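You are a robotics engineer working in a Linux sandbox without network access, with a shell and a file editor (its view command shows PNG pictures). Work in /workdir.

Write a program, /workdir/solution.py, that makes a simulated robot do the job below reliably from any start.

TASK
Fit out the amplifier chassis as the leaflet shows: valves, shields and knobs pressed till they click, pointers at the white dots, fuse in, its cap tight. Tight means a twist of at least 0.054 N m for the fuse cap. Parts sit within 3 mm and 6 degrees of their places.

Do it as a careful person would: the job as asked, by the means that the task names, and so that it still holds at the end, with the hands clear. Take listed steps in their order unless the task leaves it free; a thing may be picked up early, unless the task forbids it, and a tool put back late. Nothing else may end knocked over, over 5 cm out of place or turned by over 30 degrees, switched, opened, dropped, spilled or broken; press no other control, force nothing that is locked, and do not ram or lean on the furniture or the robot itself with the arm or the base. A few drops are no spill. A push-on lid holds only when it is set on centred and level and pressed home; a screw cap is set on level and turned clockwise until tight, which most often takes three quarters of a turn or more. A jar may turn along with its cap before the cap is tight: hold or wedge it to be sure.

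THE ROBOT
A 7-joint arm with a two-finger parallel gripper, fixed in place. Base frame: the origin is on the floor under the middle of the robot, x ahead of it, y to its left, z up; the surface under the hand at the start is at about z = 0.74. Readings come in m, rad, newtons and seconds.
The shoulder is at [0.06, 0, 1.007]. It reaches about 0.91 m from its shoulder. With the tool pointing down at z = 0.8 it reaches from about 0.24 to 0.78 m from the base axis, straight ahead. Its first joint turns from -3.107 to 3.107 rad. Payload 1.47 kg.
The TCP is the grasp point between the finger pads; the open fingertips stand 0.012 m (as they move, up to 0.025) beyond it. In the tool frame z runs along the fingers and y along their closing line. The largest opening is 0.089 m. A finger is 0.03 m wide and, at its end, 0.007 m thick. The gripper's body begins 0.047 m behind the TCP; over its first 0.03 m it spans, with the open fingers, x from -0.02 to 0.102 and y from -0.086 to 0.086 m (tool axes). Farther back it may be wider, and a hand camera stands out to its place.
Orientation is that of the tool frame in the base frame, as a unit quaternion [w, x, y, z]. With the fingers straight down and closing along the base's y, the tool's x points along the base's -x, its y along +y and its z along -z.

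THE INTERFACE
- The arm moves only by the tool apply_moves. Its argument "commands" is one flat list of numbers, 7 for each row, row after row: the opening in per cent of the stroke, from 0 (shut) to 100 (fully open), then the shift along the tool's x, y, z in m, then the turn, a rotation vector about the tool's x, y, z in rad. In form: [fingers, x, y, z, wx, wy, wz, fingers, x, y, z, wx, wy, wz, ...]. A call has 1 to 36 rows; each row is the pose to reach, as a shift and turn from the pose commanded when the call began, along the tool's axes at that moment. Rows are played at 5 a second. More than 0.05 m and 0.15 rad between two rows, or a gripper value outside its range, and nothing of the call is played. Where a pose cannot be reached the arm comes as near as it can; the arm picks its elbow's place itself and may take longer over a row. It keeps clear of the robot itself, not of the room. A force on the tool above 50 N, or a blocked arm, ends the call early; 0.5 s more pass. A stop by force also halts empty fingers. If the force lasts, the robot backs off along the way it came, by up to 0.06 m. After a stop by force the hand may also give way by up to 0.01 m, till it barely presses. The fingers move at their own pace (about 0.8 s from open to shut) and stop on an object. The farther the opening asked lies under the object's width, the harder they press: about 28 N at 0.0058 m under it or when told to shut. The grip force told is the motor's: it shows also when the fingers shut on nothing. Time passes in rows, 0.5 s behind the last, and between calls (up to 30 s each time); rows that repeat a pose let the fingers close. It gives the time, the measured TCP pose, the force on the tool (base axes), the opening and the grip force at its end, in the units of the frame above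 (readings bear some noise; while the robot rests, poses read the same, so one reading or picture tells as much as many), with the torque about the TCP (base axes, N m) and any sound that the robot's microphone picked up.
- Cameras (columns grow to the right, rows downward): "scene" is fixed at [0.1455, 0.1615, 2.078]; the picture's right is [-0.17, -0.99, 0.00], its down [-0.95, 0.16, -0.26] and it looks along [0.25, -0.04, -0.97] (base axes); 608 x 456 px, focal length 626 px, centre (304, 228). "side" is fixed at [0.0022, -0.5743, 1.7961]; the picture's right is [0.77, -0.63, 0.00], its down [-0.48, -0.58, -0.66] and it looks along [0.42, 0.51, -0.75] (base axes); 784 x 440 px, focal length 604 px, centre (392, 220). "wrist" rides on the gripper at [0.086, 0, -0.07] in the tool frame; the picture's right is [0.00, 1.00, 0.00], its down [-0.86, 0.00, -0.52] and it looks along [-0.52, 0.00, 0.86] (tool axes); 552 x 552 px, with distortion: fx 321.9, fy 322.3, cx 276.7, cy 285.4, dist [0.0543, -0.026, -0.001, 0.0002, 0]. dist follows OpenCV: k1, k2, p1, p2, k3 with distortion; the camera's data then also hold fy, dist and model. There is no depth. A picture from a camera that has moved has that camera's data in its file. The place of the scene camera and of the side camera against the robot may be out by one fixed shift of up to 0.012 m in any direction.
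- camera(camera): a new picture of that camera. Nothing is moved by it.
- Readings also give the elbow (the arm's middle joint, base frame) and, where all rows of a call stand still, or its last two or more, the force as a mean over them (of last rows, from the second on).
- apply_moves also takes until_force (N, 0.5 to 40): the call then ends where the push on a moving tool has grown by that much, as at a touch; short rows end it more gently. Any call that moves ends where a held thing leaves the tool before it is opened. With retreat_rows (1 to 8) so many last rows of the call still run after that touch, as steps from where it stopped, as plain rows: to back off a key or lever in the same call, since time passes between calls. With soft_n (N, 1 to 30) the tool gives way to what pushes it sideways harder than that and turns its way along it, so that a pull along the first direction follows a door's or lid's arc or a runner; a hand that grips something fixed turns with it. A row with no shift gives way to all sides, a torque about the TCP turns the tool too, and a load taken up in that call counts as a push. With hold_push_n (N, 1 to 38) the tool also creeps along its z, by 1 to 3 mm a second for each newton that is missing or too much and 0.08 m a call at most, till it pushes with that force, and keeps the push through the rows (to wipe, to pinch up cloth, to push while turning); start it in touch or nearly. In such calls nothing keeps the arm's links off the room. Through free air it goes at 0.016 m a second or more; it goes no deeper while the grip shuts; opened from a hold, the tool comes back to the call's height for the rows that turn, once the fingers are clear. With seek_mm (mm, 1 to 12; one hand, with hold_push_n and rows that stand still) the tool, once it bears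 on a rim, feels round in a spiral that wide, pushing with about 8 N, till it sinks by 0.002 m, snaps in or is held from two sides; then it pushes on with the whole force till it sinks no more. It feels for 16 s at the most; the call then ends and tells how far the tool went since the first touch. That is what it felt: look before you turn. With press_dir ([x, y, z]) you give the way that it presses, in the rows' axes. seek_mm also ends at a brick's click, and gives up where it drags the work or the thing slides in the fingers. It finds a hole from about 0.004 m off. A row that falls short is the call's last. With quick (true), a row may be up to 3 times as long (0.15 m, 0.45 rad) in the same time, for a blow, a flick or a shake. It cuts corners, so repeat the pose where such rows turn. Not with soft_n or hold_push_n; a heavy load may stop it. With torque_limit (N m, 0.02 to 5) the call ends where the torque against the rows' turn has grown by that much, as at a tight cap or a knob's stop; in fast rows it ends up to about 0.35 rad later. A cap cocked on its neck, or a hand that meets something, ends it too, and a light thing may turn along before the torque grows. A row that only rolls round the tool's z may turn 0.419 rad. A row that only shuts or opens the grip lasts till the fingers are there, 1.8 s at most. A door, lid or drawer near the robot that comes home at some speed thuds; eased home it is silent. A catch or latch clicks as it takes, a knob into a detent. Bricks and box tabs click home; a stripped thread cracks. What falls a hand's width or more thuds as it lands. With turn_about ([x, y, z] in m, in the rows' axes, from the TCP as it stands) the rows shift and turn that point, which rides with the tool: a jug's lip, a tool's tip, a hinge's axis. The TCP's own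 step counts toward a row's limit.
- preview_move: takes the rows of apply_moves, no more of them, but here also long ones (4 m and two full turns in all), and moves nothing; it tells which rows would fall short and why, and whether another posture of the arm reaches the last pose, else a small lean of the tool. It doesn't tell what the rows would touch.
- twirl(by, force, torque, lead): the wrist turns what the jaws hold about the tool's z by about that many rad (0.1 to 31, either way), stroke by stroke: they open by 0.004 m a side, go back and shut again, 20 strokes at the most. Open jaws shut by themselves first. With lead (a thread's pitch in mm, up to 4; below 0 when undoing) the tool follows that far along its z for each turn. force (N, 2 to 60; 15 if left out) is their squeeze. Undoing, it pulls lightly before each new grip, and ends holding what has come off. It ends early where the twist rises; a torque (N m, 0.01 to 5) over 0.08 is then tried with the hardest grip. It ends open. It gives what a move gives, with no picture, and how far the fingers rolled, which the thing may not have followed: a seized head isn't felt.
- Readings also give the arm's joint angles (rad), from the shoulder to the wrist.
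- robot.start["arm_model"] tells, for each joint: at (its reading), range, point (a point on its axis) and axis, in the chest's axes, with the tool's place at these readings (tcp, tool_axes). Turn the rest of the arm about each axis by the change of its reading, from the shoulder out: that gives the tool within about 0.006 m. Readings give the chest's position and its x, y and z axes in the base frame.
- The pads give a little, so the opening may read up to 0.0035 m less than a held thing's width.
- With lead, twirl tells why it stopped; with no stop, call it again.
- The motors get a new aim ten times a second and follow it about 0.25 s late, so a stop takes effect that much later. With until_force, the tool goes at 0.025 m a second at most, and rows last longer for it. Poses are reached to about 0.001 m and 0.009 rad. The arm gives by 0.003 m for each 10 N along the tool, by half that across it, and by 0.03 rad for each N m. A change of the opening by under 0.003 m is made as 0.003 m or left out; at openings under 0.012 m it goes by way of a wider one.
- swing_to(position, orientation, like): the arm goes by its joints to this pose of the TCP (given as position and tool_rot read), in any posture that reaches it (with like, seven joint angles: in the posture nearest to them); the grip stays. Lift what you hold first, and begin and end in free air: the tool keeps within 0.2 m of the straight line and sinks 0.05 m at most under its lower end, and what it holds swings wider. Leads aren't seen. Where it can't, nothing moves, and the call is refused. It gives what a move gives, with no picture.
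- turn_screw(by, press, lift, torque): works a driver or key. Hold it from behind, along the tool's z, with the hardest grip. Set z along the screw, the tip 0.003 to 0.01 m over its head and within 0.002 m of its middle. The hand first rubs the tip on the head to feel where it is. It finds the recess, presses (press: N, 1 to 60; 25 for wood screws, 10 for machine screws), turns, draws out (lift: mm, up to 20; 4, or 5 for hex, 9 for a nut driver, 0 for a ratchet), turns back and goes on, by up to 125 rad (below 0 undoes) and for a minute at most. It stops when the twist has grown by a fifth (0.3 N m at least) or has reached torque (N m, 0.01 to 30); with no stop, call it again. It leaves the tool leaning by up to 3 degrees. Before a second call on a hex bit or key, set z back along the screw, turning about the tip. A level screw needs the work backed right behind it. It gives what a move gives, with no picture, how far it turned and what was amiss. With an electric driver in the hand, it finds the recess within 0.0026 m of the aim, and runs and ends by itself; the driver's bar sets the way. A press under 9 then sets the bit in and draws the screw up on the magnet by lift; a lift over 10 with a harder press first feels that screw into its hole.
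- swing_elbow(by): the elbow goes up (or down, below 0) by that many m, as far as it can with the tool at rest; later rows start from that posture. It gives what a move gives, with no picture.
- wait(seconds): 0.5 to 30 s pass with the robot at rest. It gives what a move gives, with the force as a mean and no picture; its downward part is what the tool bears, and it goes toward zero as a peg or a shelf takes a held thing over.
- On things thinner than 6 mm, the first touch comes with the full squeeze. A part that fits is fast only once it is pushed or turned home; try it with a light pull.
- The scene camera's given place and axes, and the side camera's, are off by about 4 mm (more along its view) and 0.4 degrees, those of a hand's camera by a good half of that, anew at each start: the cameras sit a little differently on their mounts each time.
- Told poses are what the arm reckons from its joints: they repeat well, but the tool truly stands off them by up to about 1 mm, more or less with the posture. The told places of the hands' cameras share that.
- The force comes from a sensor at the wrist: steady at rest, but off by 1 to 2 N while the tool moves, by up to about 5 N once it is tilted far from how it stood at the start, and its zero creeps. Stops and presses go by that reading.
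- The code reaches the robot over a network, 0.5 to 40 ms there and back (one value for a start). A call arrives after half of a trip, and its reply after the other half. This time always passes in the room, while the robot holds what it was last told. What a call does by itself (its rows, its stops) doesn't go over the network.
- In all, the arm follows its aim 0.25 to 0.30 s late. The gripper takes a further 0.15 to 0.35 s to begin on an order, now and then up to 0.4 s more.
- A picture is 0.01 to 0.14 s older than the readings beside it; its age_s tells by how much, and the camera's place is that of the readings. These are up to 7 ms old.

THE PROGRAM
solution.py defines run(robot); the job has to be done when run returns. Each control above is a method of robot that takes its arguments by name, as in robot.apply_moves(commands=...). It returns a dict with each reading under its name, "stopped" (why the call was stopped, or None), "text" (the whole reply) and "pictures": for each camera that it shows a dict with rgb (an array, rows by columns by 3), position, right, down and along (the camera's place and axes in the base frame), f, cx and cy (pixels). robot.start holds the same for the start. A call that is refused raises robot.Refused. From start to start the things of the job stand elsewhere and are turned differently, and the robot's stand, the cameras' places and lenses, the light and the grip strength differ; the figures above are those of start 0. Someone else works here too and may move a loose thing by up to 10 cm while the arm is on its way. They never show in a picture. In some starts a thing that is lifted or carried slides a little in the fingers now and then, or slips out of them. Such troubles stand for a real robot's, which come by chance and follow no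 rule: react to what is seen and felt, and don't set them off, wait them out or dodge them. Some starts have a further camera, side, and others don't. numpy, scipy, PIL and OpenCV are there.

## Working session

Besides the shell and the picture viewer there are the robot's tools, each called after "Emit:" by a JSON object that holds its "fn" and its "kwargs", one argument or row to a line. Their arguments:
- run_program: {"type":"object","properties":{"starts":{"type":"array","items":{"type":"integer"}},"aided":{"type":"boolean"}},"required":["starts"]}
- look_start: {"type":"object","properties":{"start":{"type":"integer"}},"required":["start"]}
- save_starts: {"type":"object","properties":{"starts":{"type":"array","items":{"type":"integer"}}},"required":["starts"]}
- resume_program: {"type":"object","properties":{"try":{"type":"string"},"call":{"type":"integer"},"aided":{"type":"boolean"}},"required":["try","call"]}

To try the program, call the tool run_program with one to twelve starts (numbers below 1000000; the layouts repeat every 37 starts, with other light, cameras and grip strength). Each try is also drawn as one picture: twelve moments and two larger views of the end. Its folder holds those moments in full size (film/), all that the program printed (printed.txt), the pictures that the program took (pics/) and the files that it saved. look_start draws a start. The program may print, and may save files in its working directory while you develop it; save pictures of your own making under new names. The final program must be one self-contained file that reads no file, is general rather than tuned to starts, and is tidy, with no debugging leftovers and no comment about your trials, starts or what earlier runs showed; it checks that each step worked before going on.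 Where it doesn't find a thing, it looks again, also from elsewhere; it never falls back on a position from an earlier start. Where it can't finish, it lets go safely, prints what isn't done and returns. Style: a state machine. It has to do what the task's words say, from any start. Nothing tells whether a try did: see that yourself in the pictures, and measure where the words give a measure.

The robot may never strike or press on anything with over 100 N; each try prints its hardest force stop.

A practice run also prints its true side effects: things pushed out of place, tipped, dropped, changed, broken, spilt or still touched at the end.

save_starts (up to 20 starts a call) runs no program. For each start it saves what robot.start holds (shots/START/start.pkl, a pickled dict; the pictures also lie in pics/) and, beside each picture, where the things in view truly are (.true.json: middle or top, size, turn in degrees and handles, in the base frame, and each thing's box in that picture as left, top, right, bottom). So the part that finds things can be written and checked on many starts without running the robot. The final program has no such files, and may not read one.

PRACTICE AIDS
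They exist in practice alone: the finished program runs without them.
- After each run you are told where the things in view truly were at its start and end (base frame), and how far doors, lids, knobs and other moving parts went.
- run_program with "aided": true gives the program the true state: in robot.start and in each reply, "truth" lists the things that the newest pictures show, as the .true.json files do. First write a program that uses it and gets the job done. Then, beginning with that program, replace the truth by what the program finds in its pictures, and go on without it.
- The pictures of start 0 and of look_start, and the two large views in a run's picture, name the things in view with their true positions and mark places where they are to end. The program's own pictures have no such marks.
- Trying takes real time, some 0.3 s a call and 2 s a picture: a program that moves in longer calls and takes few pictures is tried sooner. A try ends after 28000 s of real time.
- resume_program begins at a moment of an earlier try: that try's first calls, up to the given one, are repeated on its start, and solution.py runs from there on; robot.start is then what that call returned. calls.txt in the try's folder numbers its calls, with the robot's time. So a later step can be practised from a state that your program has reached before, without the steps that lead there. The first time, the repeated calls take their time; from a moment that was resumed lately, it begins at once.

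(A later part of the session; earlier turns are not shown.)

```bash
cd /workdir && cat src/c_vision.py src/d_world.py
```

```text
# -------------------------------------------------------------------------------------- vision

def sample(image, pixels):
    flat = np.float32(pixels).reshape(-1, 2)
    rows = np.resize(flat, (len(flat) // 4096 + 1, min(len(flat) + 1, 4096), 2))
    found = cv2.remap(image, rows, None, cv2.INTER_LINEAR, borderMode=cv2.BORDER_REPLICATE)
    return found.reshape((-1,) + image.shape[2:])[:len(flat)].reshape(pixels.shape[:-1] + image.shape[2:])


def table_colour(pictures):
    """The log colour of the grey top, which fills much of these pictures."""
    logs = np.log(np.concatenate([picture['rgb'][::4, ::4].reshape(-1, 3) for picture in pictures]) + 4.0)
    logs = logs[logs.min(1) > np.log(70)]
    colour = np.zeros(3)
    for limit in (0.25, 0.12, 0.06):
        tint = np.ptp(logs - colour, axis=1)
        colour = np.median(logs[tint <= max(limit, np.quantile(tint, 0.05))], 0)
    return colour


class View:
    """A picture with its camera, its edge directions and its tones."""

    def __init__(self, picture, grey, mount=np.eye(4), hand=()):
        axes = np.stack([picture['right'], picture['down'], picture['along']], -1)
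        self.told = pose(picture['position'], Rotation.from_matrix(axes).as_matrix())
        self.camera, self.hand = self.told @ mount, list(hand)
        self.focal = np.float32([picture['f'], picture.get('fy', picture['f'])])
        self.centre = np.float32([picture['cx'], picture['cy']])
        self.lens = np.float32(picture.get('dist', np.zeros(5)))
        rgb = np.float32(picture['rgb'])
        self.size = np.array(rgb.shape[1::-1])
        self.image = 1.3 * np.log(cv2.GaussianBlur(rgb, (0, 0), 0.6) + 70)
        across, down = (cv2.Sobel(self.image, -1, *order) / 8 for order in ((1, 0), (0, 1)))
        energy = dot(across, across) + dot(down, down) + 1e-9
        self.contrast = np.sqrt(energy)
        doubled = np.stack([dot(across, across) - dot(down, down), 2 * dot(across, down)], -1)
        self.grain = doubled * (1 / (energy + 0.02 * self.contrast + 0.035 ** 2))[..., None]
        self.tones = self.sort_colours(np.log(cv2.GaussianBlur(rgb, (0, 0), 0.9) + 4) - np.float32(grey))
        self.green, self.depths = np.log(rgb[..., 1] + 10), None

    @staticmethod
    def sort_colours(logs):
        light, red, yellow = logs.mean(-1), logs[..., 0] - logs[..., 1], logs[..., 1] - logs[..., 2]
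        warm = red + yellow
        plain, lit = ramp(abs(warm), 0.42, 0.25), ramp(light, -1.1, -0.7)
        tones = {DARK: ramp(light, -0.35, -0.8), PALE: ramp(light, -0.5, 0.05) * plain,
                 WHITE: ramp(light, -0.05, 0.15) * plain, RED: ramp(red - yellow, 0, 0.15) * ramp(red, 0.15, 0.3),
                 CREAM: ramp(warm, 0.06, 0.13) * ramp(warm, 0.45, 0.33) * lit, STEEL: plain * lit,
                 BLUE: ramp(warm, -0.15, -0.3), GREY: ramp(abs(warm), 0.16, 0.09) * lit,
                 WOOD: ramp(warm, 0.28, 0.4) * ramp(warm, 0.9, 0.72) * ramp(yellow - red, 0, 0.06) * lit}
        return np.uint8(255 * np.stack([tones[tone] for tone in sorted(tones)], -1))

    @property
    def eye(self):
        return place_of(self.camera)

    def project(self, points):
        """Pixels of the points, and their distances (infinite outside the picture)."""
        local = transform(inverse(self.camera).astype(points.dtype), points.reshape(-1, 3)).reshape(points.shape)
        depth = np.maximum(local[..., 2], 1e-4)
        x, y = np.clip(local[..., 0] / depth, -1.1, 1.1), np.clip(local[..., 1] / depth, -1.1, 1.1)
        k1, k2, p1, p2, _ = self.lens
        r2 = x * x + y * y
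        scale = 1 + r2 * (k1 + k2 * r2) + 2 * (p1 * y + p2 * x)
        u, v = (x * scale + p2 * r2) * self.focal[0] + self.centre[0], (y * scale + p1 * r2) * self.focal[1] + self.centre[1]
        inside = (u > 2) & (v > 2) & (u < self.size[0] - 3) & (v < self.size[1] * (0.91 if self.hand else 0.99))
        return np.stack([u, v], -1), np.where(inside, norm(local), np.inf)

    def shade(self, solids):
        """Notes how far the eye sees at each pixel before the hand or one of these solids is in the way."""
        pixels = np.float32(np.stack(np.meshgrid(*(np.arange(0, n, 2) for n in self.size)), -1))
        flat = (pixels + 0.5 - self.centre) / self.focal
        r2 = dot(flat, flat)
        flat /= (1 + r2 * (self.lens[0] + self.lens[1] * r2))[..., None]
        rays = rotate(self.camera, unit(vec(flat[..., 0], flat[..., 1], 1)))
        self.depths = np.full(rays.shape[:2], 9.0, np.float32)
        for solid in self.hand + list(solids):
            corners = self.project(solid.corners())[0] / 2
            low, high = np.maximum(corners.min(0) - 4, 0).astype(int), np.maximum(corners.max(0) + 5, 0).astype(int)
            area = np.s_[low[1]:high[1], low[0]:high[0]]
            self.depths[area] = np.minimum(self.depths[area], solid.depth(self.eye, rays[area]))
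        return self

    def find(self, points):
        """Pixels of the points, whole and exact, and which of them are in plain sight."""
        pixels, distances = self.project(points)
        columns, rows = np.moveaxis(np.clip(pixels + 0.5, 0, self.size - 1).astype(int), -1, 0)
        return pixels, (rows, columns), distances < self.depths[rows // 2, columns // 2] + 0.006

    def tone_match(self, spots, tones):
        _, cells, seen = self.find(spots)
        return self.tones[cells + (tones,)] * seen / np.float32(255), seen

    def edge_match(self, points, tangents, blur):
        pixels, _, seen = self.find(points)
        run = unit(self.project(points + tangents * np.float32(MM))[0] - pixels)
        width = min(blur * self.focal[0] / np.median(norm(points[:, 0] - self.eye)), 6)
        grain = sample(cv2.GaussianBlur(self.grain, (0, 0), width) if blur else self.grain, pixels)
        match = grain[..., 0] * (run[..., 1] ** 2 - run[..., 0] ** 2) - 2 * grain[..., 1] * run[..., 0] * run[..., 1]
        return (match * seen).mean(-1), seen.mean(-1)

    def edge_offsets(self, points, tangents, reach):
        """For points in sight: the way across their edge, how far off the picture has it, and a weight."""
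        seen = self.find(points)[2]
        points, tangents = points[seen], tangents[seen]
        normals, pixel = unit(np.cross(tangents, points - self.eye)), norm(points - self.eye) / self.focal[0]
        steps = np.arange(-2 * reach - 1, 2 * reach + 1.01, 0.25)
        line = points[:, None] + (normals * pixel[:, None])[:, None] * steps[:, None]
        beside = (tangents * pixel[:, None])[:, None]
        strip = sum(sample(self.image, self.project(line + k * beside)[0]) for k in (-1, 0, 1)) / 3
        slope, steps = norm(strip[:, 4:] - strip[:, :-4]), steps[2:-2]
        before, here, after = slope[:, :-2], slope[:, 1:-1], slope[:, 2:]
        merit = (here >= before) * (here > after) * here / (here + 0.06) * np.exp(-0.5 * (steps[1:-1] / reach) ** 2)
        best = np.arange(len(points)), merit.argmax(1)
        fine = 0.125 * (after - before)[best] / np.maximum((2 * here - before - after)[best], 1e-6)
        return points, normals, (steps[1:-1][best[1]] + np.clip(fine, -0.2, 0.2)) * pixel, merit[best], pixel


def match(shape, frames, views, blur=0.0, count=96, edges=True):
    """How well the views bear out the shape at each pose: by its edges, and by its tones."""
    along = np.zeros((2, len(frames)))
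    within = np.zeros((2, len(frames), shape.marks(frames[:1], Z, count)[2].shape[1]), np.float32)
    for view in views:
        near = np.flatnonzero(angle_between(place_of(frames) - view.eye, axis_of(view.camera)) < shape.sight)
        for batch in np.array_split(near, len(near) // 8000 + 1) if len(near) else ():
            points, tangents, spots, tones = shape.marks(frames[batch], view.eye, count)
            within[:, batch] += view.tone_match(spots, tones)
            if edges:
                along[:, batch] += view.edge_match(points, tangents, blur)
    return along[0] / np.maximum(along[1], 0.8), (within[0] / np.maximum(within[1], 1)).mean(-1)


def fit(shape, frame, views, freedom, reaches=(3, 2, 1.2, 1), mount=None):
    """Moves the shape till its edges lie on those of the views.

    freedom: its columns are the steps (shift, turn) that the pose may be off by. With a mount, the
    hand camera's place on the wrist is corrected as well, in place. Returns the pose and its covariance.
    """
    start, count = frame, freedom.shape[1]
    slack = np.diag([3 * MM] * 3 + [0.005] * 3) * (mount is not None)
    state, information = np.zeros(count + 6), np.eye(count + 6)
    for reach in reaches:
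        rows, misses, weights = [np.zeros((0, count + 6))], [[]], [[]]
        for view in views:
            points, tangents = (column[0] for column in shape.marks(frame[None], view.eye, 128)[:2])
            if view.find(points)[2].any():
                points, normals, offsets, merit, pixel = view.edge_offsets(points, tangents, reach)
                own = np.hstack([normals, np.cross(points - place_of(frame), normals)]) @ freedom
                axes = view.camera[:3, :3]
                lens = -np.hstack([normals @ axes, np.cross(points - view.eye, normals) @ axes]) @ slack
                rows.append(np.hstack([own, lens]) / pixel[:, None])
                misses.append(offsets / pixel)
                weights.append(merit)
        rows, misses, weights = map(np.concatenate, (rows, misses, weights))
        misses = misses + rows @ state
        for _ in range(5):
            trust = 2 * weights / (1 + ((misses - rows @ state) / (0.5 * reach)) ** 2)
            information = (rows.T * trust) @ rows + np.eye(count + 6)
            state = np.linalg.solve(information, (rows.T * trust) @ misses)
        frame = nudge(start, freedom @ state[:count])
        if mount is not None:
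            mount[:] = nudge(np.eye(4), slack @ state[count:])
            for view in views:
                view.camera = view.told @ mount
    return frame, freedom @ np.linalg.inv(information)[:count, :count] @ freedom.T


def brightness(points, facing, views):
    """The log brightness at these points of a flat face, in each view that shows it; NaN where hidden."""
    found = [view.find(points) + (view,) for view in views
             if angle_between(view.eye - points.reshape(-1, 3)[0], facing) < 1.25]
    return [np.where(seen, sample(view.green, pixels), np.nan) for pixels, _, seen, view in found if seen.mean() > 0.5]


def mouth_contrast(kind, frame, views):
    """How much darker a part is inside the rim of its opening than outside, over what chance would give."""
    height, radius = kind.mouth
    around, radii = round_about(36), radius + np.array([[-1.7], [1.7]])
    rings = transform(frame, vec(radii * np.cos(around), radii * np.sin(around), height) * MM)
    steps = [light[1] - light[0] for light in brightness(rings, axis_of(frame) * (1 if height else -1), views)]
    return np.nanmedian(steps) - 0.15 if steps else 0.0


def pointing(kind, frame, views):
    """A knob's pose turned about its axis till its y runs along the pointer line on its top."""
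    angles, asides = combinations(round_about(360), (-0.4, -0.2, 0, 0.2, 0.4))
    line = vec(*np.meshgrid((-1.9, -0.5, 0.5, 1.9), np.linspace(1, 8, 8)), 0) * MM
    tops = frame @ turn(Z, angles) @ shift(asides * MM, 0, kind.length)
    lights = brightness(transform(tops[:, None], line), axis_of(frame), views)
    stripes = sum(np.nan_to_num(light @ (-1, 1, 1, -1)).mean(1) for light in lights) * (1 if kind is RED_KNOB else -1)
    if np.max(stripes) < 0.3:
        raise Trouble(f'the pointer of the {kind.name} was not seen')
    return frame @ turn(Z, angles[np.argmax(stripes * (1 - 0.3 * asides ** 2))])


def freedoms(slide=0.0, rise=0.0, lean=0.0, spin=0.0):
    return np.diag([slide, slide, rise, lean, lean, spin])


def climb(merit, frame, freedom, rounds=5, tries=120):
    """The pose of highest merit near the frame, by a random search that narrows down."""
    draws = np.random.default_rng(0).normal(size=(rounds, tries, freedom.shape[1]))
    draws[:, 0] = 0
    for k, draw in enumerate(draws):
        frames = nudge(frame, draw @ freedom.T * 0.6 ** k)
        frame = frames[np.argmax(merit(frames))]
    return frame


# ----------------------------------------------------------------------------- finding things

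TABLE = 0.74
CONVINCING = 0.58


def best_apart(frames, merits, count, gap, turn_gap):
    """The poses of highest merit that differ from one another by a gap or a turn."""
    found, merits = [], merits.copy()
    while len(found) < count and len(merits) and merits.max() > 0:
        found.append(frames[merits.argmax()])
        alike = np.einsum('nij,ij->n', frames[:, :3, :3], found[-1][:3, :3]) > 1 + 2 * np.cos(turn_gap)
        merits[alike & (norm(place_of(frames) - place_of(found[-1])) < gap)] = 0
    return found


def grid_around(centre, radius, step):
    offsets = vec(*combinations(*[np.arange(-radius, radius, step)] * 2))
    return centre + offsets[norm(offsets) < radius]


class Stage(IntEnum):
    """How far a part has been brought."""
    LOOSE = auto()
    LAID_OUT = auto()
    STOOD_UP = auto()
    SET_IN = auto()
    HOME = auto()


@dataclass(eq=False)
class Part:
    kind: Kind
    frame: np.ndarray
    merit: float = 0.0
    stage: Stage = Stage.LOOSE

    @property
    def middle(self):
        return transform(self.frame, Z * self.kind.length / 2)

    @property
    def upright(self):
        return tilt_of(self.frame) < 0.2

    @property
    def solids(self):
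        return [solid.at(self.frame) for solid in self.kind.solids]

    def overlaps(self, other):
        spine = transform(self.frame, vec(z=np.linspace(0.1, 0.9, 9) * self.kind.length))
        return min(solid.distance(spine).min() for solid in other.solids) < 2 * MM


def likeness(kind, frames, views, blur=0.0, count=96):
    edges, tones = match(kind.shape, frames, views, blur, count)
    return edges * ramp(tones, 0.0, 0.8) / kind.par


def lying(kind, places, headings, slope=0.0):
    """Poses of a part on its side, its middle over each place and its top toward each heading."""
    return (pose(places + Z * kind.rest[1] * MM)[:, None] @ turn(Z, headings)
            @ turn(Y, np.radians(kind.rest[0]) + slope) @ shift(z=-kind.length / 2)).reshape(-1, 4, 4)


def end_for_end(kind, frame):
    return frame @ shift(z=kind.length) @ turn(X, np.pi)


def about_middle(kind, frame, freedom):
    """The same freedoms, but turning the part about its middle and not its foot."""
    return np.vstack([freedom[:3] + np.cross(axis_of(frame) * kind.length / 2, freedom[3:].T).T, freedom[3:]])


def leeway(kind, frame):
    """The ways in which the pose of a resting part may be off: upright, flat on its side, or leaning."""
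    slope = abs(tilt_of(frame) - np.radians(kind.rest[0]))
    if slope > 1:
        return freedoms(0.002)
    return about_middle(kind, frame, freedoms(0.002, 0.003, 0.08, 0.1) if slope > 0.1 else freedoms(0.002, spin=0.1))


def settle(kind, frame, views):
    """The part as it fits the views best near this pose."""
    freedom = leeway(kind, frame)
    frame = climb(lambda frames: likeness(kind, frames, views, count=48), frame, freedom, 4, 60)
    frame = fit(kind.shape, frame, views, freedom / 2, (1.2, 1))[0]
    return Part(kind, frame, likeness(kind, frame[None], views)[0])


class World:
    """What is known of the table and all that stands on it."""

    def __init__(self):
        self.fixtures, self.parts, self.table, self.bare = {}, [], TABLE, np.zeros((0, 3))

    def furniture(self):
        return [solid.at(frame) for fixture, frame in self.fixtures.items() for solid in fixture.solids]

    def solids(self, without=None):
        return self.furniture() + [solid for part in self.parts if part is not without for solid in part.solids]

    def gap(self, fixture, places):
        """How far the places lie outside a block's or the chassis's outline, seen from above."""
        if fixture not in self.fixtures:
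            return np.ones(places.shape[:-1])
        local = np.abs(transform(inverse(self.fixtures[fixture]), places))
        return (local - fixture.solids[0].half)[..., :2].max(-1)

    def ground(self, places):
        """The places moved up or down on to what would bear a thing there."""
        rise = sum((self.gap(fixture, places) < 0) * 2 * fixture.solids[0].half[2]
                   for fixture in (CHASSIS, VALVE_BLOCK, FITTINGS_BLOCK))
        return vec(places[..., 0], places[..., 1], self.table + rise)

    def find_fixture(self, fixture, views, centre, radius):
        """The likeliest pose of a piece of furniture on the table around the centre, and its merit."""
        def by_tone(frames):
            return match(fixture, frames, views, edges=False)[1]

        def by_both(frames):
            edges, tones = match(fixture, frames, views, 0.003, 48)
            return tones + edges

        places = grid_around(centre, radius, 0.025)
        for other in {CHASSIS, VALVE_BLOCK, FITTINGS_BLOCK} - {fixture}:
            places = places[self.gap(other, places) > 0.05]
        frames = (pose(places)[:, None] @ turn(Z, round_about(30))).reshape(-1, 4, 4)
        if fixture is LEAFLET:
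            frames = frames[dot(axis_of(frames, 1), place_of(frames)) > 0]
        rough = np.array([climb(by_tone, frame, freedoms(0.012, spin=0.1), 4)
                          for frame in best_apart(frames, by_tone(frames), 8, 0.05, 0.5) or frames[:1]])
        frame = climb(by_both, rough[by_tone(rough).argmax()], freedoms(0.006, spin=0.04))
        return frame, by_tone(frame[None])[0]

    def tell_blocks_apart(self, views):
        """The blocks differ in height; the valves belong in the taller one."""
        views = [view.shade([]) for view in views]

        def top(fixture):
            frame = fit(fixture, self.fixtures[fixture], views, freedoms(0.005, 0.01, 0, 0.04), (4, 3, 2, 1))[0]
            return frame[2, 3] + 2 * fixture.solids[0].half[2]

        low, high = (self.fixtures[fixture] for fixture in sorted((FITTINGS_BLOCK, VALVE_BLOCK), key=top))
        self.fixtures.update({FITTINGS_BLOCK: low, VALVE_BLOCK: high})

    def seat(self, name, height=0.0):
        """The frame so many millimetres over the plate at a seat."""
        return self.fixtures[CHASSIS] @ pose(SEATS[name] + Z * height * MM)

    def move_chassis(self, frame):
        change, self.fixtures[CHASSIS] = frame @ inverse(self.fixtures.get(CHASSIS, frame)), frame
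        for part in self.parts:
            if part.stage >= Stage.SET_IN:
                part.frame = change @ part.frame

    def holes(self, kind):
        """Poses of this kind of part when it stands in a hole of its block."""
        if kind is FUSE and FITTINGS_BLOCK in self.fixtures:
            return self.fixtures[FITTINGS_BLOCK] @ pose(vec((-35, 35), (-62, 62), 5) * MM)
        if kind in VALVES and VALVE_BLOCK in self.fixtures:
            places = lattice((-35, 35), (-65, 0, 65), 22 - kind.bulk[0][1])
            return self.fixtures[VALVE_BLOCK] @ pose(places * MM)
        return np.zeros((0, 4, 4))

    def map_table(self, views):
        """Notes the places, a centimetre apart, where the views show the bare top of this table."""
        places = place_of(self.fixtures[CHASSIS]) + vec(*np.meshgrid(*[np.arange(-0.6, 0.6, 0.01)] * 2))
        grey, seen = np.sum([view.tone_match(places, GREY) for view in views], 0)
        covered = self.ground(places)[..., 2] > self.table + MM
        patches = cv2.connectedComponents(np.uint8((grey > 0.6 * seen) | covered))[1]
        self.bare = places[np.isin(patches, patches[covered]) & ~covered]

    def busy_places(self, places, views):
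        """Those of the places where the views agree that something may lie or stand."""
        seen, busy = np.zeros((2, 2, len(places)))
        for view in views:
            _, cells, shown = view.find(places + vec(z=[[0.008], [SHIELD.length]]))
            lively = cv2.dilate(cv2.blur(view.contrast, (3, 3)), np.ones((13, 13))) > 0.05
            seen += shown
            busy += shown & (lively[cells] | (view.tones[cells + (DARK,)] > 200))
        return places[(busy > np.array([[0.7], [0.9]]) * seen).any(0)]

    def candidates(self, kind, places, views, count):
        """The likeliest poses of a kind of part at these places, however it may rest."""
        edge = np.minimum(self.gap(VALVE_BLOCK, places), self.gap(FITTINGS_BLOCK, places))
        beside = places[(edge > 0) & (edge < kind.length / 2)] + Z * 0.009
        frames = [lying(kind, places, round_about(32 if kind.length > 0.03 else 16))]
        if kind.length > 0.05:
            frames += [lying(kind, beside, round_about(24), slope) for slope in (-0.33, 0.33)]
        frames = np.concatenate(frames)
        frames = frames[np.argsort(-match(kind.shape, frames, views, count=12, edges=False)[1])]
        frames = [frames[:len(frames) // (2 if kind is SHIELD else 12) + 1], pose(places)]
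        frames = np.concatenate(frames + [end_for_end(kind, pose(places))] * kind.stands)
        merits = likeness(kind, frames, views, 0.0015, 32)
        frames = best_apart(frames, merits, count, 0.012, 0.8) + list(self.holes(kind))
        return [settle(kind, frame, views) for frame in frames]

    def missing(self):
        """The kinds of part of which fewer are known than the leaflet calls for."""
        needed = collections.Counter(kind for kind, _ in LEAFLET_STEPS)
        return list(needed - collections.Counter(part.kind for part in self.parts))

    def take_in(self, kinds, places, views):
        """Adds the missing parts of these kinds that the views show at these places."""
        places = self.busy_places(places, views)
        for part in self.parts:
            places = places[np.min([solid.distance(places + Z * 0.008) for solid in part.solids], 0) > 0.004]
        found = [part for kind in self.missing() if kind in kinds and len(places)
                 for part in self.candidates(kind, places, views, 10) if part.merit > CONVINCING]
        for part in sorted(found, key=lambda part: -(part.merit + 0.15 * part.upright) * part.kind.length ** 0.15):
            if part.kind in self.missing() and not any(part.overlaps(other) for other in self.parts):
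                self.parts.append(part)
```

```bash
cd /workdir && cat src/e_arm.py src/f_plan.py src/g_grip.py
```

```text
# ----------------------------------------------------------------------------------------- arm

DOWN = turn(Y, np.pi)


class Kinematics:
    """The arm's joints, for telling beforehand what it can reach and how it will give."""

    STIFFNESS = np.array([1500, 1500, 1000, 1000, 1000, 800, 800])

    def __init__(self, start):
        model = start['arm_model']
        chest = pose(start['chest position'], np.transpose(start['chest axes']))
        self.points, self.axes = transform(chest, np.array(model['point'])), unit(rotate(chest, np.array(model['axis'])))
        self.tool = chest @ pose(model['tcp'], np.transpose(model['tool_axes']))
        self.rest, self.limits, self.shoulder = np.array(model['at']), np.array(model['range']).T, self.points[1]

    def chain(self, joints):
        """The joints' places and axes, and the tool's pose, for a stack of joint angles."""
        motion, points, axes = np.tile(np.eye(4), (len(joints), 1, 1)), [], []
        for point, axis, angles in zip(self.points, self.axes, (joints - self.rest).T):
            points.append(transform(motion, point))
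            axes.append(rotate(motion, axis))
            motion = motion @ pose(point) @ turn(axis, angles) @ pose(-point)
        return np.stack(points, 1), np.stack(axes, 1), motion @ self.tool

    def solve(self, frames):
        """Elbow-up joint angles for a stack of tool poses, and their ease: 0 out of reach, 1 comfortable."""
        joints = np.tile([0, 0.3, 0, 1.6, 0, 1.3, 0], (len(frames), 1))
        joints[:, 0] = self.bearing(place_of(frames) - 0.25 * axis_of(frames))
        for _ in range(14):
            points, axes, tool = self.chain(joints)
            miss = np.hstack([place_of(frames) - place_of(tool), 0.3 * np.cross(axis_of(tool), axis_of(frames))])
            rates = np.concatenate([np.cross(axes, place_of(tool)[:, None] - points), 0.3 * axes], -1)
            rates[:, 2] = 0
            step = np.linalg.solve(rates @ rates.swapaxes(1, 2) + 1e-5 * np.eye(7), rates @ miss[..., None])[..., 0]
            joints[:, :6] += step[:, :6] / np.maximum(abs(step[:, :6]).max(1, keepdims=True) / 0.4, 1)
            joints[:, 3] = np.clip(joints[:, 3], 0.35, 3.1)
        joints[:, 6] = np.arctan2(dot(axis_of(frames, 0), axis_of(tool, 1)), dot(axis_of(frames, 0), axis_of(tool, 0)))
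        room = np.minimum(joints - self.limits[0], self.limits[1] - joints).min(1)
        ease = np.min([ramp(room, 0.05, 0.3), ramp(joints[:, 3], 0.45, 0.8), ramp(abs(joints[:, 4]), 2.0, 1.4),
                       ramp(joints[:, 5], 0.2, 0.45), ramp(abs(joints[:, 6]), 2.75, 2.3)], 0)
        return joints, ease * (norm(miss) < 0.5 * MM)

    def links(self, joints):
        """Points along the middle of the wrist and the forearm."""
        points, axes, tool = self.chain(joints)
        return np.stack([place_of(tool) - axis_of(tool) * back for back in (0.18, 0.22, 0.25)]
                        + [points[:, 5] - axes[:, 4] * back for back in (0, 0.07, 0.14, 0.21, 0.28)], 1)

    def give(self, joints):
        """The matrix that tells how far the tool yields to a force, in m/N."""
        points, axes, tool = (column[0] for column in self.chain(joints[None]))
        rates, own = np.cross(axes, place_of(tool) - points), tool[:3, :3]
        return rates.T / self.STIFFNESS @ rates + own * (0.2 * MM, 0.2 * MM, 0.3 * MM) @ own.T

    def bearing(self, places):
        return np.arctan2(places[..., 1] - self.shoulder[1], places[..., 0] - self.shoulder[0])

    def to_polar(self, frame, wrist):
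        """(bearing, radius, height, two leans, roll) of a tool pose, with the roll wound like the wrist joint."""
        bearing = self.bearing(place_of(frame))
        local = turn(Z, -bearing) @ frame
        upright = aligned(local, -Z)
        roll = -np.arctan2(upright[1, 0], upright[0, 0])
        return np.array([bearing, norm((place_of(frame) - self.shoulder)[:2]), frame[2, 3],
                         *turn_between(upright, local)[:2], wrist + wrap(roll - wrist)])

    def from_polar(self, polar):
        bearing, radius, height, lean_x, lean_y, roll = np.moveaxis(np.asarray(polar), -1, 0)
        return (shift(*self.shoulder[:2]) @ turn(Z, bearing) @ shift(radius, 0, height)
                @ turn(vec(lean_x, lean_y)) @ DOWN @ turn(Z, roll + np.pi))


class Arm:
    """Moves the tool in straight lines, and keeps track of the pose that the robot was last told."""

    def __init__(self, robot):
        self.robot, self.kinematics, self.sounds = robot, Kinematics(robot.start), ''
        self.read(robot.start)
        self.aim, self.opening = self.tool, self.width

    def read(self, reply):
        self.tool = pose(reply['position'], Rotation.from_quat(np.roll(reply['tool_rot'], -1)).as_matrix())
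        self.joints, self.force = np.array(reply['joint angles']), np.array(reply['wrist_force'])
        self.width, self.squeeze, self.reply = reply['gripper_width'], reply['grip_force'], reply
        self.sounds += ''.join(line for line in reply['text'].splitlines() if line.startswith('heard'))
        return reply['stopped']

    def perform(self, control, **arguments):
        """Runs one of the robot's own routines, which leave the tool where they see fit."""
        stopped = self.read(getattr(self.robot, control)(**arguments))
        self.aim = self.tool
        return stopped

    def play(self, frames, **options):
        """Takes the tool through these poses. Tells whether a touch, if one is asked for, ended it."""
        for batch in np.array_split(frames, (len(frames) + 19) // 20):
            rows = step_between(np.eye(4), inverse(self.aim) @ batch)
            rows = np.insert(rows, 0, np.clip(100 * self.opening / OPEN, 0, 100), axis=1)
            stopped = self.read(self.robot.apply_moves(commands=rows.ravel().tolist(), **options))
            if stopped and options and 'as was asked' in stopped:
                way = step_between(self.aim, batch[-1])
                share = dot(place_of(self.tool) - place_of(self.aim), way[:3]) / max(dot(way[:3], way[:3]), 1e-9)
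                self.aim = nudge(self.aim, way * np.clip(share, 0, 1))
                return True
            self.aim = batch[-1]
            if stopped or 'out of reach' in self.reply['text']:
                self.aim = self.tool
                raise Trouble(stopped or 'a pose was out of reach')
        return False

    def line(self, goal, stride=0.02, **options):
        way = step_between(self.aim, goal)
        count = int(max(norm(way[:3]) / stride, norm(way[3:]) / 0.12)) + 1
        return self.play(nudge(self.aim, np.linspace(0, 1, count + 1)[1:, None] * way), **options)

    def rise(self, height, stride=0.02):
        self.line(shift(z=height) @ self.aim, stride)

    def feel(self, goal, force=3.0, stride=0.004):
        """Moves toward the goal and tells whether something was touched on the way."""
        return self.line(goal, stride, until_force=force)

    def trim(self):
        """In free air the tool is where it was told to be, but for noise: this keeps the two in step."""
        self.aim = nudge(self.aim, 0.4 * step_between(self.aim, self.tool))

    def jaws(self, opening):
        self.opening = min(opening, OPEN)
        self.play(np.array([self.aim] * 2))


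# ------------------------------------------------------------------------------------ planning

FAR = 0.025
CRUISE = 0.162


def skin(solid, spacing):
    """Points all over a solid's faces."""
    points = vec(*combinations(*(np.linspace(-half, half, int(2 * half / spacing) + 2) for half in solid.half)))
    points = points[(abs(points) >= solid.half).any(1)]
    if solid.cylinder:
        points[:, :2] /= np.maximum(norm(points[:, :2]) / solid.half[0], 1)[:, None]
    return transform(solid.frame, points)


@functools.cache
def hand_skin(millimetres):
    return np.concatenate([skin(solid, max(0.004, -0.13 * solid.frame[2, 3]))
                           for solid in hand_solids(millimetres * MM)]).astype(np.float32)


def hand_points(width):
    return hand_skin(round(width / MM))


@functools.cache
def part_points(kind):
    return np.concatenate([skin(solid, 0.004) for solid in kind.solids]).astype(np.float32)


def gaps(frames, points, solids, far=FAR):
    """For each solid and each pose, the least distance to the points that ride with the pose, up to far."""
    points = transform(frames.astype(np.float32), points.astype(np.float32))
    least = np.full((len(solids) + 1, len(frames)), far)
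    x, y, z = np.ascontiguousarray(np.moveaxis(points, -1, 0))
    lows, highs = (np.stack([extreme(column, 1) for column in (x, y, z)], -1) for extreme in (np.min, np.max))
    for row, solid in zip(least, solids):
        low, high = solid.corners().min(0) - far, solid.corners().max(0) + far
        if ((low < highs) & (high > lows)).all(1).any():
            near = np.nonzero((z < high[2]) & (x > low[0]) & (x < high[0]) & (y > low[1]) & (y < high[1]))
            np.minimum.at(row, near[0], solid.distance(points[near]))
    return least


def clearance(frames, points, solids):
    return gaps(frames, points, solids).min(0)


def lowest(frames, points):
    return (frames[..., 2, :3] @ points.T).min(-1) + frames[..., 2, 3]


class Planner:
    """Chooses poses and paths that the arm can reach and that keep clear of the known world."""

    def __init__(self, kinematics, world):
        self.kinematics, self.world = kinematics, world

    def ease(self, frames):
        """As Kinematics.solve tells it, but 0 also where the wrist or forearm would touch something."""
        joints, ease = self.kinematics.solve(frames)
        links = self.kinematics.links(joints)
        for solid in self.world.solids():
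            ease *= solid.distance(links).min(1) > 0.065
        return ease

    def above(self, frames, points):
        """The poses raised till the hand and its load pass over everything but the leaflet."""
        return shift(z=np.maximum(self.world.table + CRUISE - lowest(frames, points), 0)) @ frames

    def route(self, start, wrist, goal, points):
        """Poses that lead from one raised pose to another, round the leaflet if need be."""
        kinematics = self.kinematics
        ends = np.array([kinematics.to_polar(start, wrist),
                         kinematics.to_polar(goal, kinematics.solve(goal[None])[0][0, 6])])
        needed = min(0.012, clearance(np.array([start, goal]), points, self.world.solids()).min() - 2 * MM)
        for height, radius in ((0, 1), (0, 0.6), (0.25, 0.6), (0, 0.5), (0.25, 0.5), (0.33, 0.6), (0.33, 0.5), (0.4, 0.42)):
            vias = ends.copy()
            vias[:, 1], vias[:, 2] = np.minimum(ends[:, 1], radius), np.maximum(ends[:, 2], self.world.table + height)
            legs = []
            for a, b in itertools.pairwise([ends[0], *vias, ends[1]]):
                fine = kinematics.from_polar(np.linspace(a, b, 21))
                steps = step_between(fine[:-1], fine[1:]) * 20
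                count = int(np.ceil(max(norm(steps[:, :3]).max() / 0.04, norm(steps[:, 3:]).max() / 0.14) - 1e-3))
                legs.append(np.linspace(a, b, count + 1)[1:])
            path = self.above(kinematics.from_polar(np.concatenate(legs + [ends[1:]])), points)
            bad = (self.ease(path) == 0) | (clearance(path, points, self.world.solids()) < needed)
            if not bad[np.argmin(bad):].any():
                return path
        raise Trouble('no clear way for the arm')

    def viewpoint(self, target, direction, start, wrist, without=None, remove=0.2):
        """A tool pose from which the camera sees the target from about that direction, or None."""
        yaw, lean_x, lean_y, right, down, far = combinations(
            round_about(20), (-0.3, 0, 0.3), (-0.3, 0, 0.3, 0.55), (-0.3, 0, 0.3), (-0.45, -0.25, -0.05), (1, 1.15, 1.3, 1.5, 1.75))
        frames = turn(Z, yaw) @ DOWN @ turn(vec(lean_x, lean_y))
        back = -(frames[:, :3, :3] @ rotate(LENS, unit(vec(right, down, 1)))[..., None])[..., 0]
        frames[:, :3, 3] = target + back * (remove * far)[:, None] - rotate(frames, place_of(LENS))
        roll = wrap(self.kinematics.bearing(place_of(frames)) - yaw - np.pi)
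        cost = (4 * angle_between(back, direction) + 2 * far + 0.6 * np.hypot(lean_x, lean_y) + abs(right)
                + 2 * abs(down + 0.2) + 0.15 * abs(roll - wrist) + norm(place_of(frames) - place_of(start)))
        solids, points = self.world.solids(without), hand_points(OPEN)
        usable = (lowest(frames, points) > self.world.table + CRUISE) & (abs(roll) < 2.6)
        for solid in solids:
            usable &= solid.depth(target, back) > remove * far
        frames = frames[usable][np.argsort(cost[usable])]
        for batch in np.array_split(frames, len(frames) // 100 + 1) if len(frames) else ():
            batch = batch[self.ease(batch) > 0.3]
            batch = batch[clearance(batch, points, solids) > 0.02] if len(batch) else batch
            if len(batch):
                return batch[0]
        return None


# ------------------------------------------------------------------------------------ gripping

SPINS = turn(Z, round_about(36))


@dataclass
class Grip:
    """A way to hold a part. frame: the part's pose in the tool frame. gape: the opening to come and go with."""
    frame: np.ndarray
    width: float
    gape: float
    cost: float

    @property
    def slant(self):
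        return angle_between(axis_of(self.frame), -Z)


def side_grips(kind, low, high, radius):
    """Grips across one cylinder of a part, from any slant; a corner of each pad bites past its axis."""
    tip = fingertip(2 * radius)
    slant, side, bite, height = combinations(
        np.radians([0, 15, 30, 38, 45, 60, 75, 90, 105, 120, 135, 150, 180]), (-1, 1),
        np.array([2.5, 7, 8.5, 11, 15.5, 22]) * MM, np.linspace(0, kind.length + 0.014, 18))
    frames, height = turn(Y, np.pi - side * slant), np.where(np.cos(slant) < 0, kind.length - height, height)
    deeper = vec(side * np.cos(slant), 0, np.sin(slant))
    corner = vec(15.5 * MM * np.sign(deeper[:, 0]), 0, tip)
    frames[:, :3, 3] = corner - deeper * bite[:, None] - axis_of(frames) * height[:, None]
    heights = np.linspace(low, high, 60)
    spine = transform(frames, vec(z=heights))
    held = (abs(spine[..., 0]) < 15 * MM) & (abs(spine[..., 2] - tip + 19.5 * MM) < 18.5 * MM)
    contact, wanted = held.mean(1) * (high - low), min(0.02, 0.85 * (high - low))
    cost = (0.5 * slant + 4 * ramp(contact, wanted, 0) + abs(heights[held.argmax(1)] / MM - kind.hold) / 25
            + 2 * ramp(bite / MM, 10, 0) + abs(bite / MM - 15.5) / 20)
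    usable = np.flatnonzero(contact > min(0.4 * wanted, 7 * MM))
    points = np.concatenate([part_points(kind) + Z * margin for margin in (-1.5 * MM, 1.5 * MM)])
    usable = usable[clearance(frames[usable], points, hand_solids(2 * radius)) > -0.2 * MM]
    return [Grip(frames[k], 2 * radius, 2 * kind.radius + 6 * MM, cost[k]) for k in usable]


@functools.cache
def grips_for(kind):
    """All grips worth trying, the best first: across the part, across a knob's skirt, or end to end."""
    grips = [grip for cylinder in kind.bulk[0 if kind in KNOBS else -1:]
             for grip in side_grips(kind, *np.array(cylinder) * MM)]
    if kind.length < OPEN - 0.012:
        aside, bite, side = combinations(np.arange(-12, 13, 4), (2.5, 5, 8), (-1, 1))
        frames = (shift(aside * MM, 0, fingertip(kind.length) - bite * MM) @ turn(X, side * np.pi / 2)
                  @ shift(z=-kind.length / 2))
        grips += [Grip(frame, kind.length, kind.length + 8 * MM, cost)
                  for frame, cost in zip(frames, 5.5 + abs(aside) / 12 - bite / 4)]
    return sorted(grips, key=lambda grip: grip.cost)


def levelled(frame):
    """A lying part's pose, turned about its axis till its y is level."""
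    return frame @ turn(Z, np.arctan2(frame[2, 1], frame[2, 0])) if abs(frame[2, 2]) < 0.9 else frame


@dataclass
class Goal:
    """Poses at which a part may be let go, with their costs, and the grips that will do for them."""
    stage: Stage
    frames: np.ndarray
    costs: np.ndarray
    slant: float = np.pi
    keyed: bool = False


@dataclass
class Transfer:
    """How a part is taken from where it is to a goal: the grip and the tool's poses at both ends."""
    grip: Grip
    pick: np.ndarray
    put: np.ndarray
    goal: Goal
    cost: float


class GripPlanner(Planner):
    """Finds the grip that takes a part to its seat, or else one step nearer to standing upright."""

    def strain(self, frames, widths, solids, slope=0.45):
        """The cost of each tool pose, from how near the hand comes to things and the arm to its limits."""
        cost = np.full(len(frames), np.inf)
        corners = np.concatenate([solid.corners() for width in widths for solid in hand_solids(width)])
        floor = lowest(frames, corners) - self.world.table
        alive = np.flatnonzero((frames[:, 2, 2] < -0.42) & (abs(frames[:, 2, 1]) < slope) & (floor > 0.5 * MM))
        for points, far in ((corners, MM), (np.concatenate([hand_points(widths[-1]), corners]), 0.012)):
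            room = np.vstack([gaps(frames[alive], points, solids, far), floor[alive]])
            alive, room = alive[room.min(0) > 0.5 * MM], room[:, room.min(0) > 0.5 * MM]
        if len(alive):
            ease = np.minimum(self.ease(frames[alive]), self.ease(self.above(frames[alive], corners)))
            risk = (8 * np.exp(-room / (1.5 * MM)) + ramp(room, 0.012, 0)).sum(0)
            cost[alive] = np.where(ease > 0.1, risk + 2 * (1 - ease) + 4 * abs(frames[alive, 2, 1]), np.inf)
        return cost

    def tool_costs(self, frames, grips, solids, slope=0.45):
        """Tool poses and their costs, by grip, by pose of the part, and by spin about its axis."""
        tools = frames[:, None] @ SPINS @ inverse(np.array([grip.frame for grip in grips]))[:, None, None]
        costs = self.strain(tools.reshape(-1, 4, 4), (grips[0].width, grips[0].gape), solids, slope)
        return tools, costs.reshape(tools.shape[:3])

    def completed(self, grip, picks, pick_costs, goal, solids):
        """The best transfer to a goal that begins with one of these picks."""
        puts, costs = (column[0] for column in self.tool_costs(goal.frames, [grip], solids, 0.21))
        costs += grip.cost + goal.costs[:, None] + (pick_costs if goal.keyed else pick_costs.min())
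        where, spin = np.unravel_index(costs.argmin(), costs.shape)
        return Transfer(grip, picks[spin if goal.keyed else pick_costs.argmin()], puts[where, spin], goal, costs.min())

    def transfer(self, part, seat):
        """The cheapest transfer that brings the part on toward its seat, or None."""
        solids, best = self.world.solids(part), Transfer(None, None, None, None, np.inf)
        for goal in [self.seat_goal(part, seat)] + self.resting_goals(part, beyond=part.stage):
            queue = [grip for grip in grips_for(part.kind) if grip.slant < goal.slant + 0.01]
            while queue and queue[0].cost + goal.costs.min() < best.cost:
                grips = [grip for grip in queue[:24] if grip.width == queue[0].width]
                queue = [grip for grip in queue[:24] if grip.width != queue[0].width] + queue[24:]
                picks, pick_costs = self.tool_costs(levelled(part.frame)[None], grips, solids)
                for grip, pick, pick_cost in zip(grips, picks[:, 0], pick_costs[:, 0]):
                    if grip.cost + pick_cost.min() + goal.costs.min() < best.cost - 0.05:
                        best = min(best, self.completed(grip, pick, pick_cost, goal, solids), key=lambda plan: plan.cost)
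        return best if best.grip else None

    def way_to_let_go(self, part, grip):
        """The transfer that sets a part down as it is held, or None."""
        plans = [self.completed(grip, [None], np.zeros(1), goal, self.world.solids(part))
                 for goal in self.resting_goals(part, beyond=Stage.LOOSE)]
        return min((plan for plan in plans if plan.cost < np.inf), key=lambda plan: plan.cost, default=None)

    def free_spot(self, without=None):
        """A bare place on the table, as a frame along whose x the hand can lean both ways."""
        bare, solids = self.world.bare, self.world.solids(without)
        reach = norm((bare - self.kinematics.shoulder)[:, :2])
        places, reach = bare[abs(reach - 0.44) < 0.17], reach[abs(reach - 0.44) < 0.17]
        around = cKDTree(bare).query_ball_point(places, 0.11, return_length=True) / (np.pi * 11 ** 2)
        room = np.min([solid.distance(places) for solid in solids], 0)
        costs = 20 * (1 - around) + 3 * ramp(room, 0.12, 0.05) + 3 * ramp(reach, 0.5, 0.6)
        best = np.argsort(costs)[:600:4]
        if not len(best):
            raise Trouble('no free place on the table')
        spots = pose(places[best]) @ turn(Z, self.kinematics.bearing(places[best]) + np.pi / 2)
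        tools = turn(Z, [0, np.pi])[:, None] @ turn(Y, np.radians([60, -35])) @ DOWN @ shift(z=-0.055)
        strains = self.strain((spots[:, None, None] @ tools).reshape(-1, 4, 4), [0.07], solids)
        return spots[np.argmin(costs[best] + np.minimum(strains, 9).reshape(len(spots), -1).sum(1))]

    def seat_goal(self, part, seat):
        descent = DESCENTS[part.kind]
        return Goal(Stage.SET_IN, self.world.seat(seat, descent.lowest)[None], np.zeros(1), np.radians(descent.slant),
                    keyed=part.kind in KNOBS)

    def resting_goals(self, part, beyond):
        """Standing and lying at a free spot, as far as those are beyond the given stage."""
        spot, drops = self.free_spot(part), np.array([0, 2, 4, 6])
        stand = Goal(Stage.STOOD_UP, shift(z=drops * MM) @ spot, 3 + 0.1 * drops ** 2, np.radians(60))
        lie = Goal(Stage.LAID_OUT, spot @ lying(part.kind, vec(z=drops[:2] * MM), np.array([0, np.pi])),
                   7 + 0.3 * drops[:2].repeat(2))
        return [goal for goal in [stand] * part.kind.stands + [lie] if goal.stage > beyond]

    def widest(self, tool, grip, part):
        """The opening to come and go with: wider than the grip needs, where there is room."""
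        widths = np.minimum(grip.gape + np.array([12, 8, 4, 0]) * MM, OPEN)
        rooms = [gaps(tool[None], hand_points(width), self.world.solids(part), 5 * MM) for width in widths]
        return next(width for width, room in zip(widths, rooms) if (room > rooms[-1] - 0.3 * MM).all())

    def upright_hand(self, frame, width, part):
        """Poses of the hand pointing down with its fingertips at the frame, by spin, and their costs."""
        tools = frame @ SPINS @ DOWN @ shift(z=-fingertip(width))
        return tools, self.strain(tools, [width + 0.008 * (width > 0)], self.world.solids(part))

    def shove(self, part):
        """Two poses between which shut fingertips on a hemmed-in part drag it to where it can be gripped."""
        solids, frame = self.world.solids(part), levelled(part.frame)
        across = axis_of(frame, 1)
        along = np.cross(across, Z)
        moves = np.array([a * along + b * across for a in (-50, -25, 0, 25, 50) for b in (-18, -9, 0, 9, 18) if a or b]) * MM
        grips = [grip for grip in grips_for(part.kind) if abs(grip.slant - tilt_of(frame)) < 0.3]
        grips = [grip for grip in grips if grip.width == grips[0].width][:120:4]
        costs = self.tool_costs(pose(moves) @ frame, grips, solids)[1].min((0, 2)) + 60 * abs(moves @ along)
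        top = vec(*part.middle[:2], -lowest(DOWN @ frame, skin(part.kind.solids[-1], MM)))
        side, lean = combinations((-1, 1), (-0.4, -0.2, 0, 0.2, 0.4))
        tools = (pose(top) @ turn(Z, np.arctan2(side * across[1], side * across[0])) @ DOWN @ turn(X, lean)
                 @ shift(z=-fingertip(0)))
        for move in moves[np.argsort(costs)][:np.isfinite(costs).sum()]:
            rooms = gaps(pose(np.linspace(0, move, 6) + Z * 3 * MM) @ frame, part_points(part.kind), solids, MM)
            rolled = across * (move @ across)
            ways = pose(np.linspace(-rolled / 2, move + rolled / 2, 3))[:, None] @ tools
            strains = self.strain(ways.reshape(-1, 4, 4), [0], solids).reshape(3, -1).sum(0)
            if (rooms > rooms[:, :1] - MM).all() and strains.min() < np.inf:
                return ways[::2, strains.argmin()]
        raise Trouble(f'no way to get at the {part.kind.name}')
```

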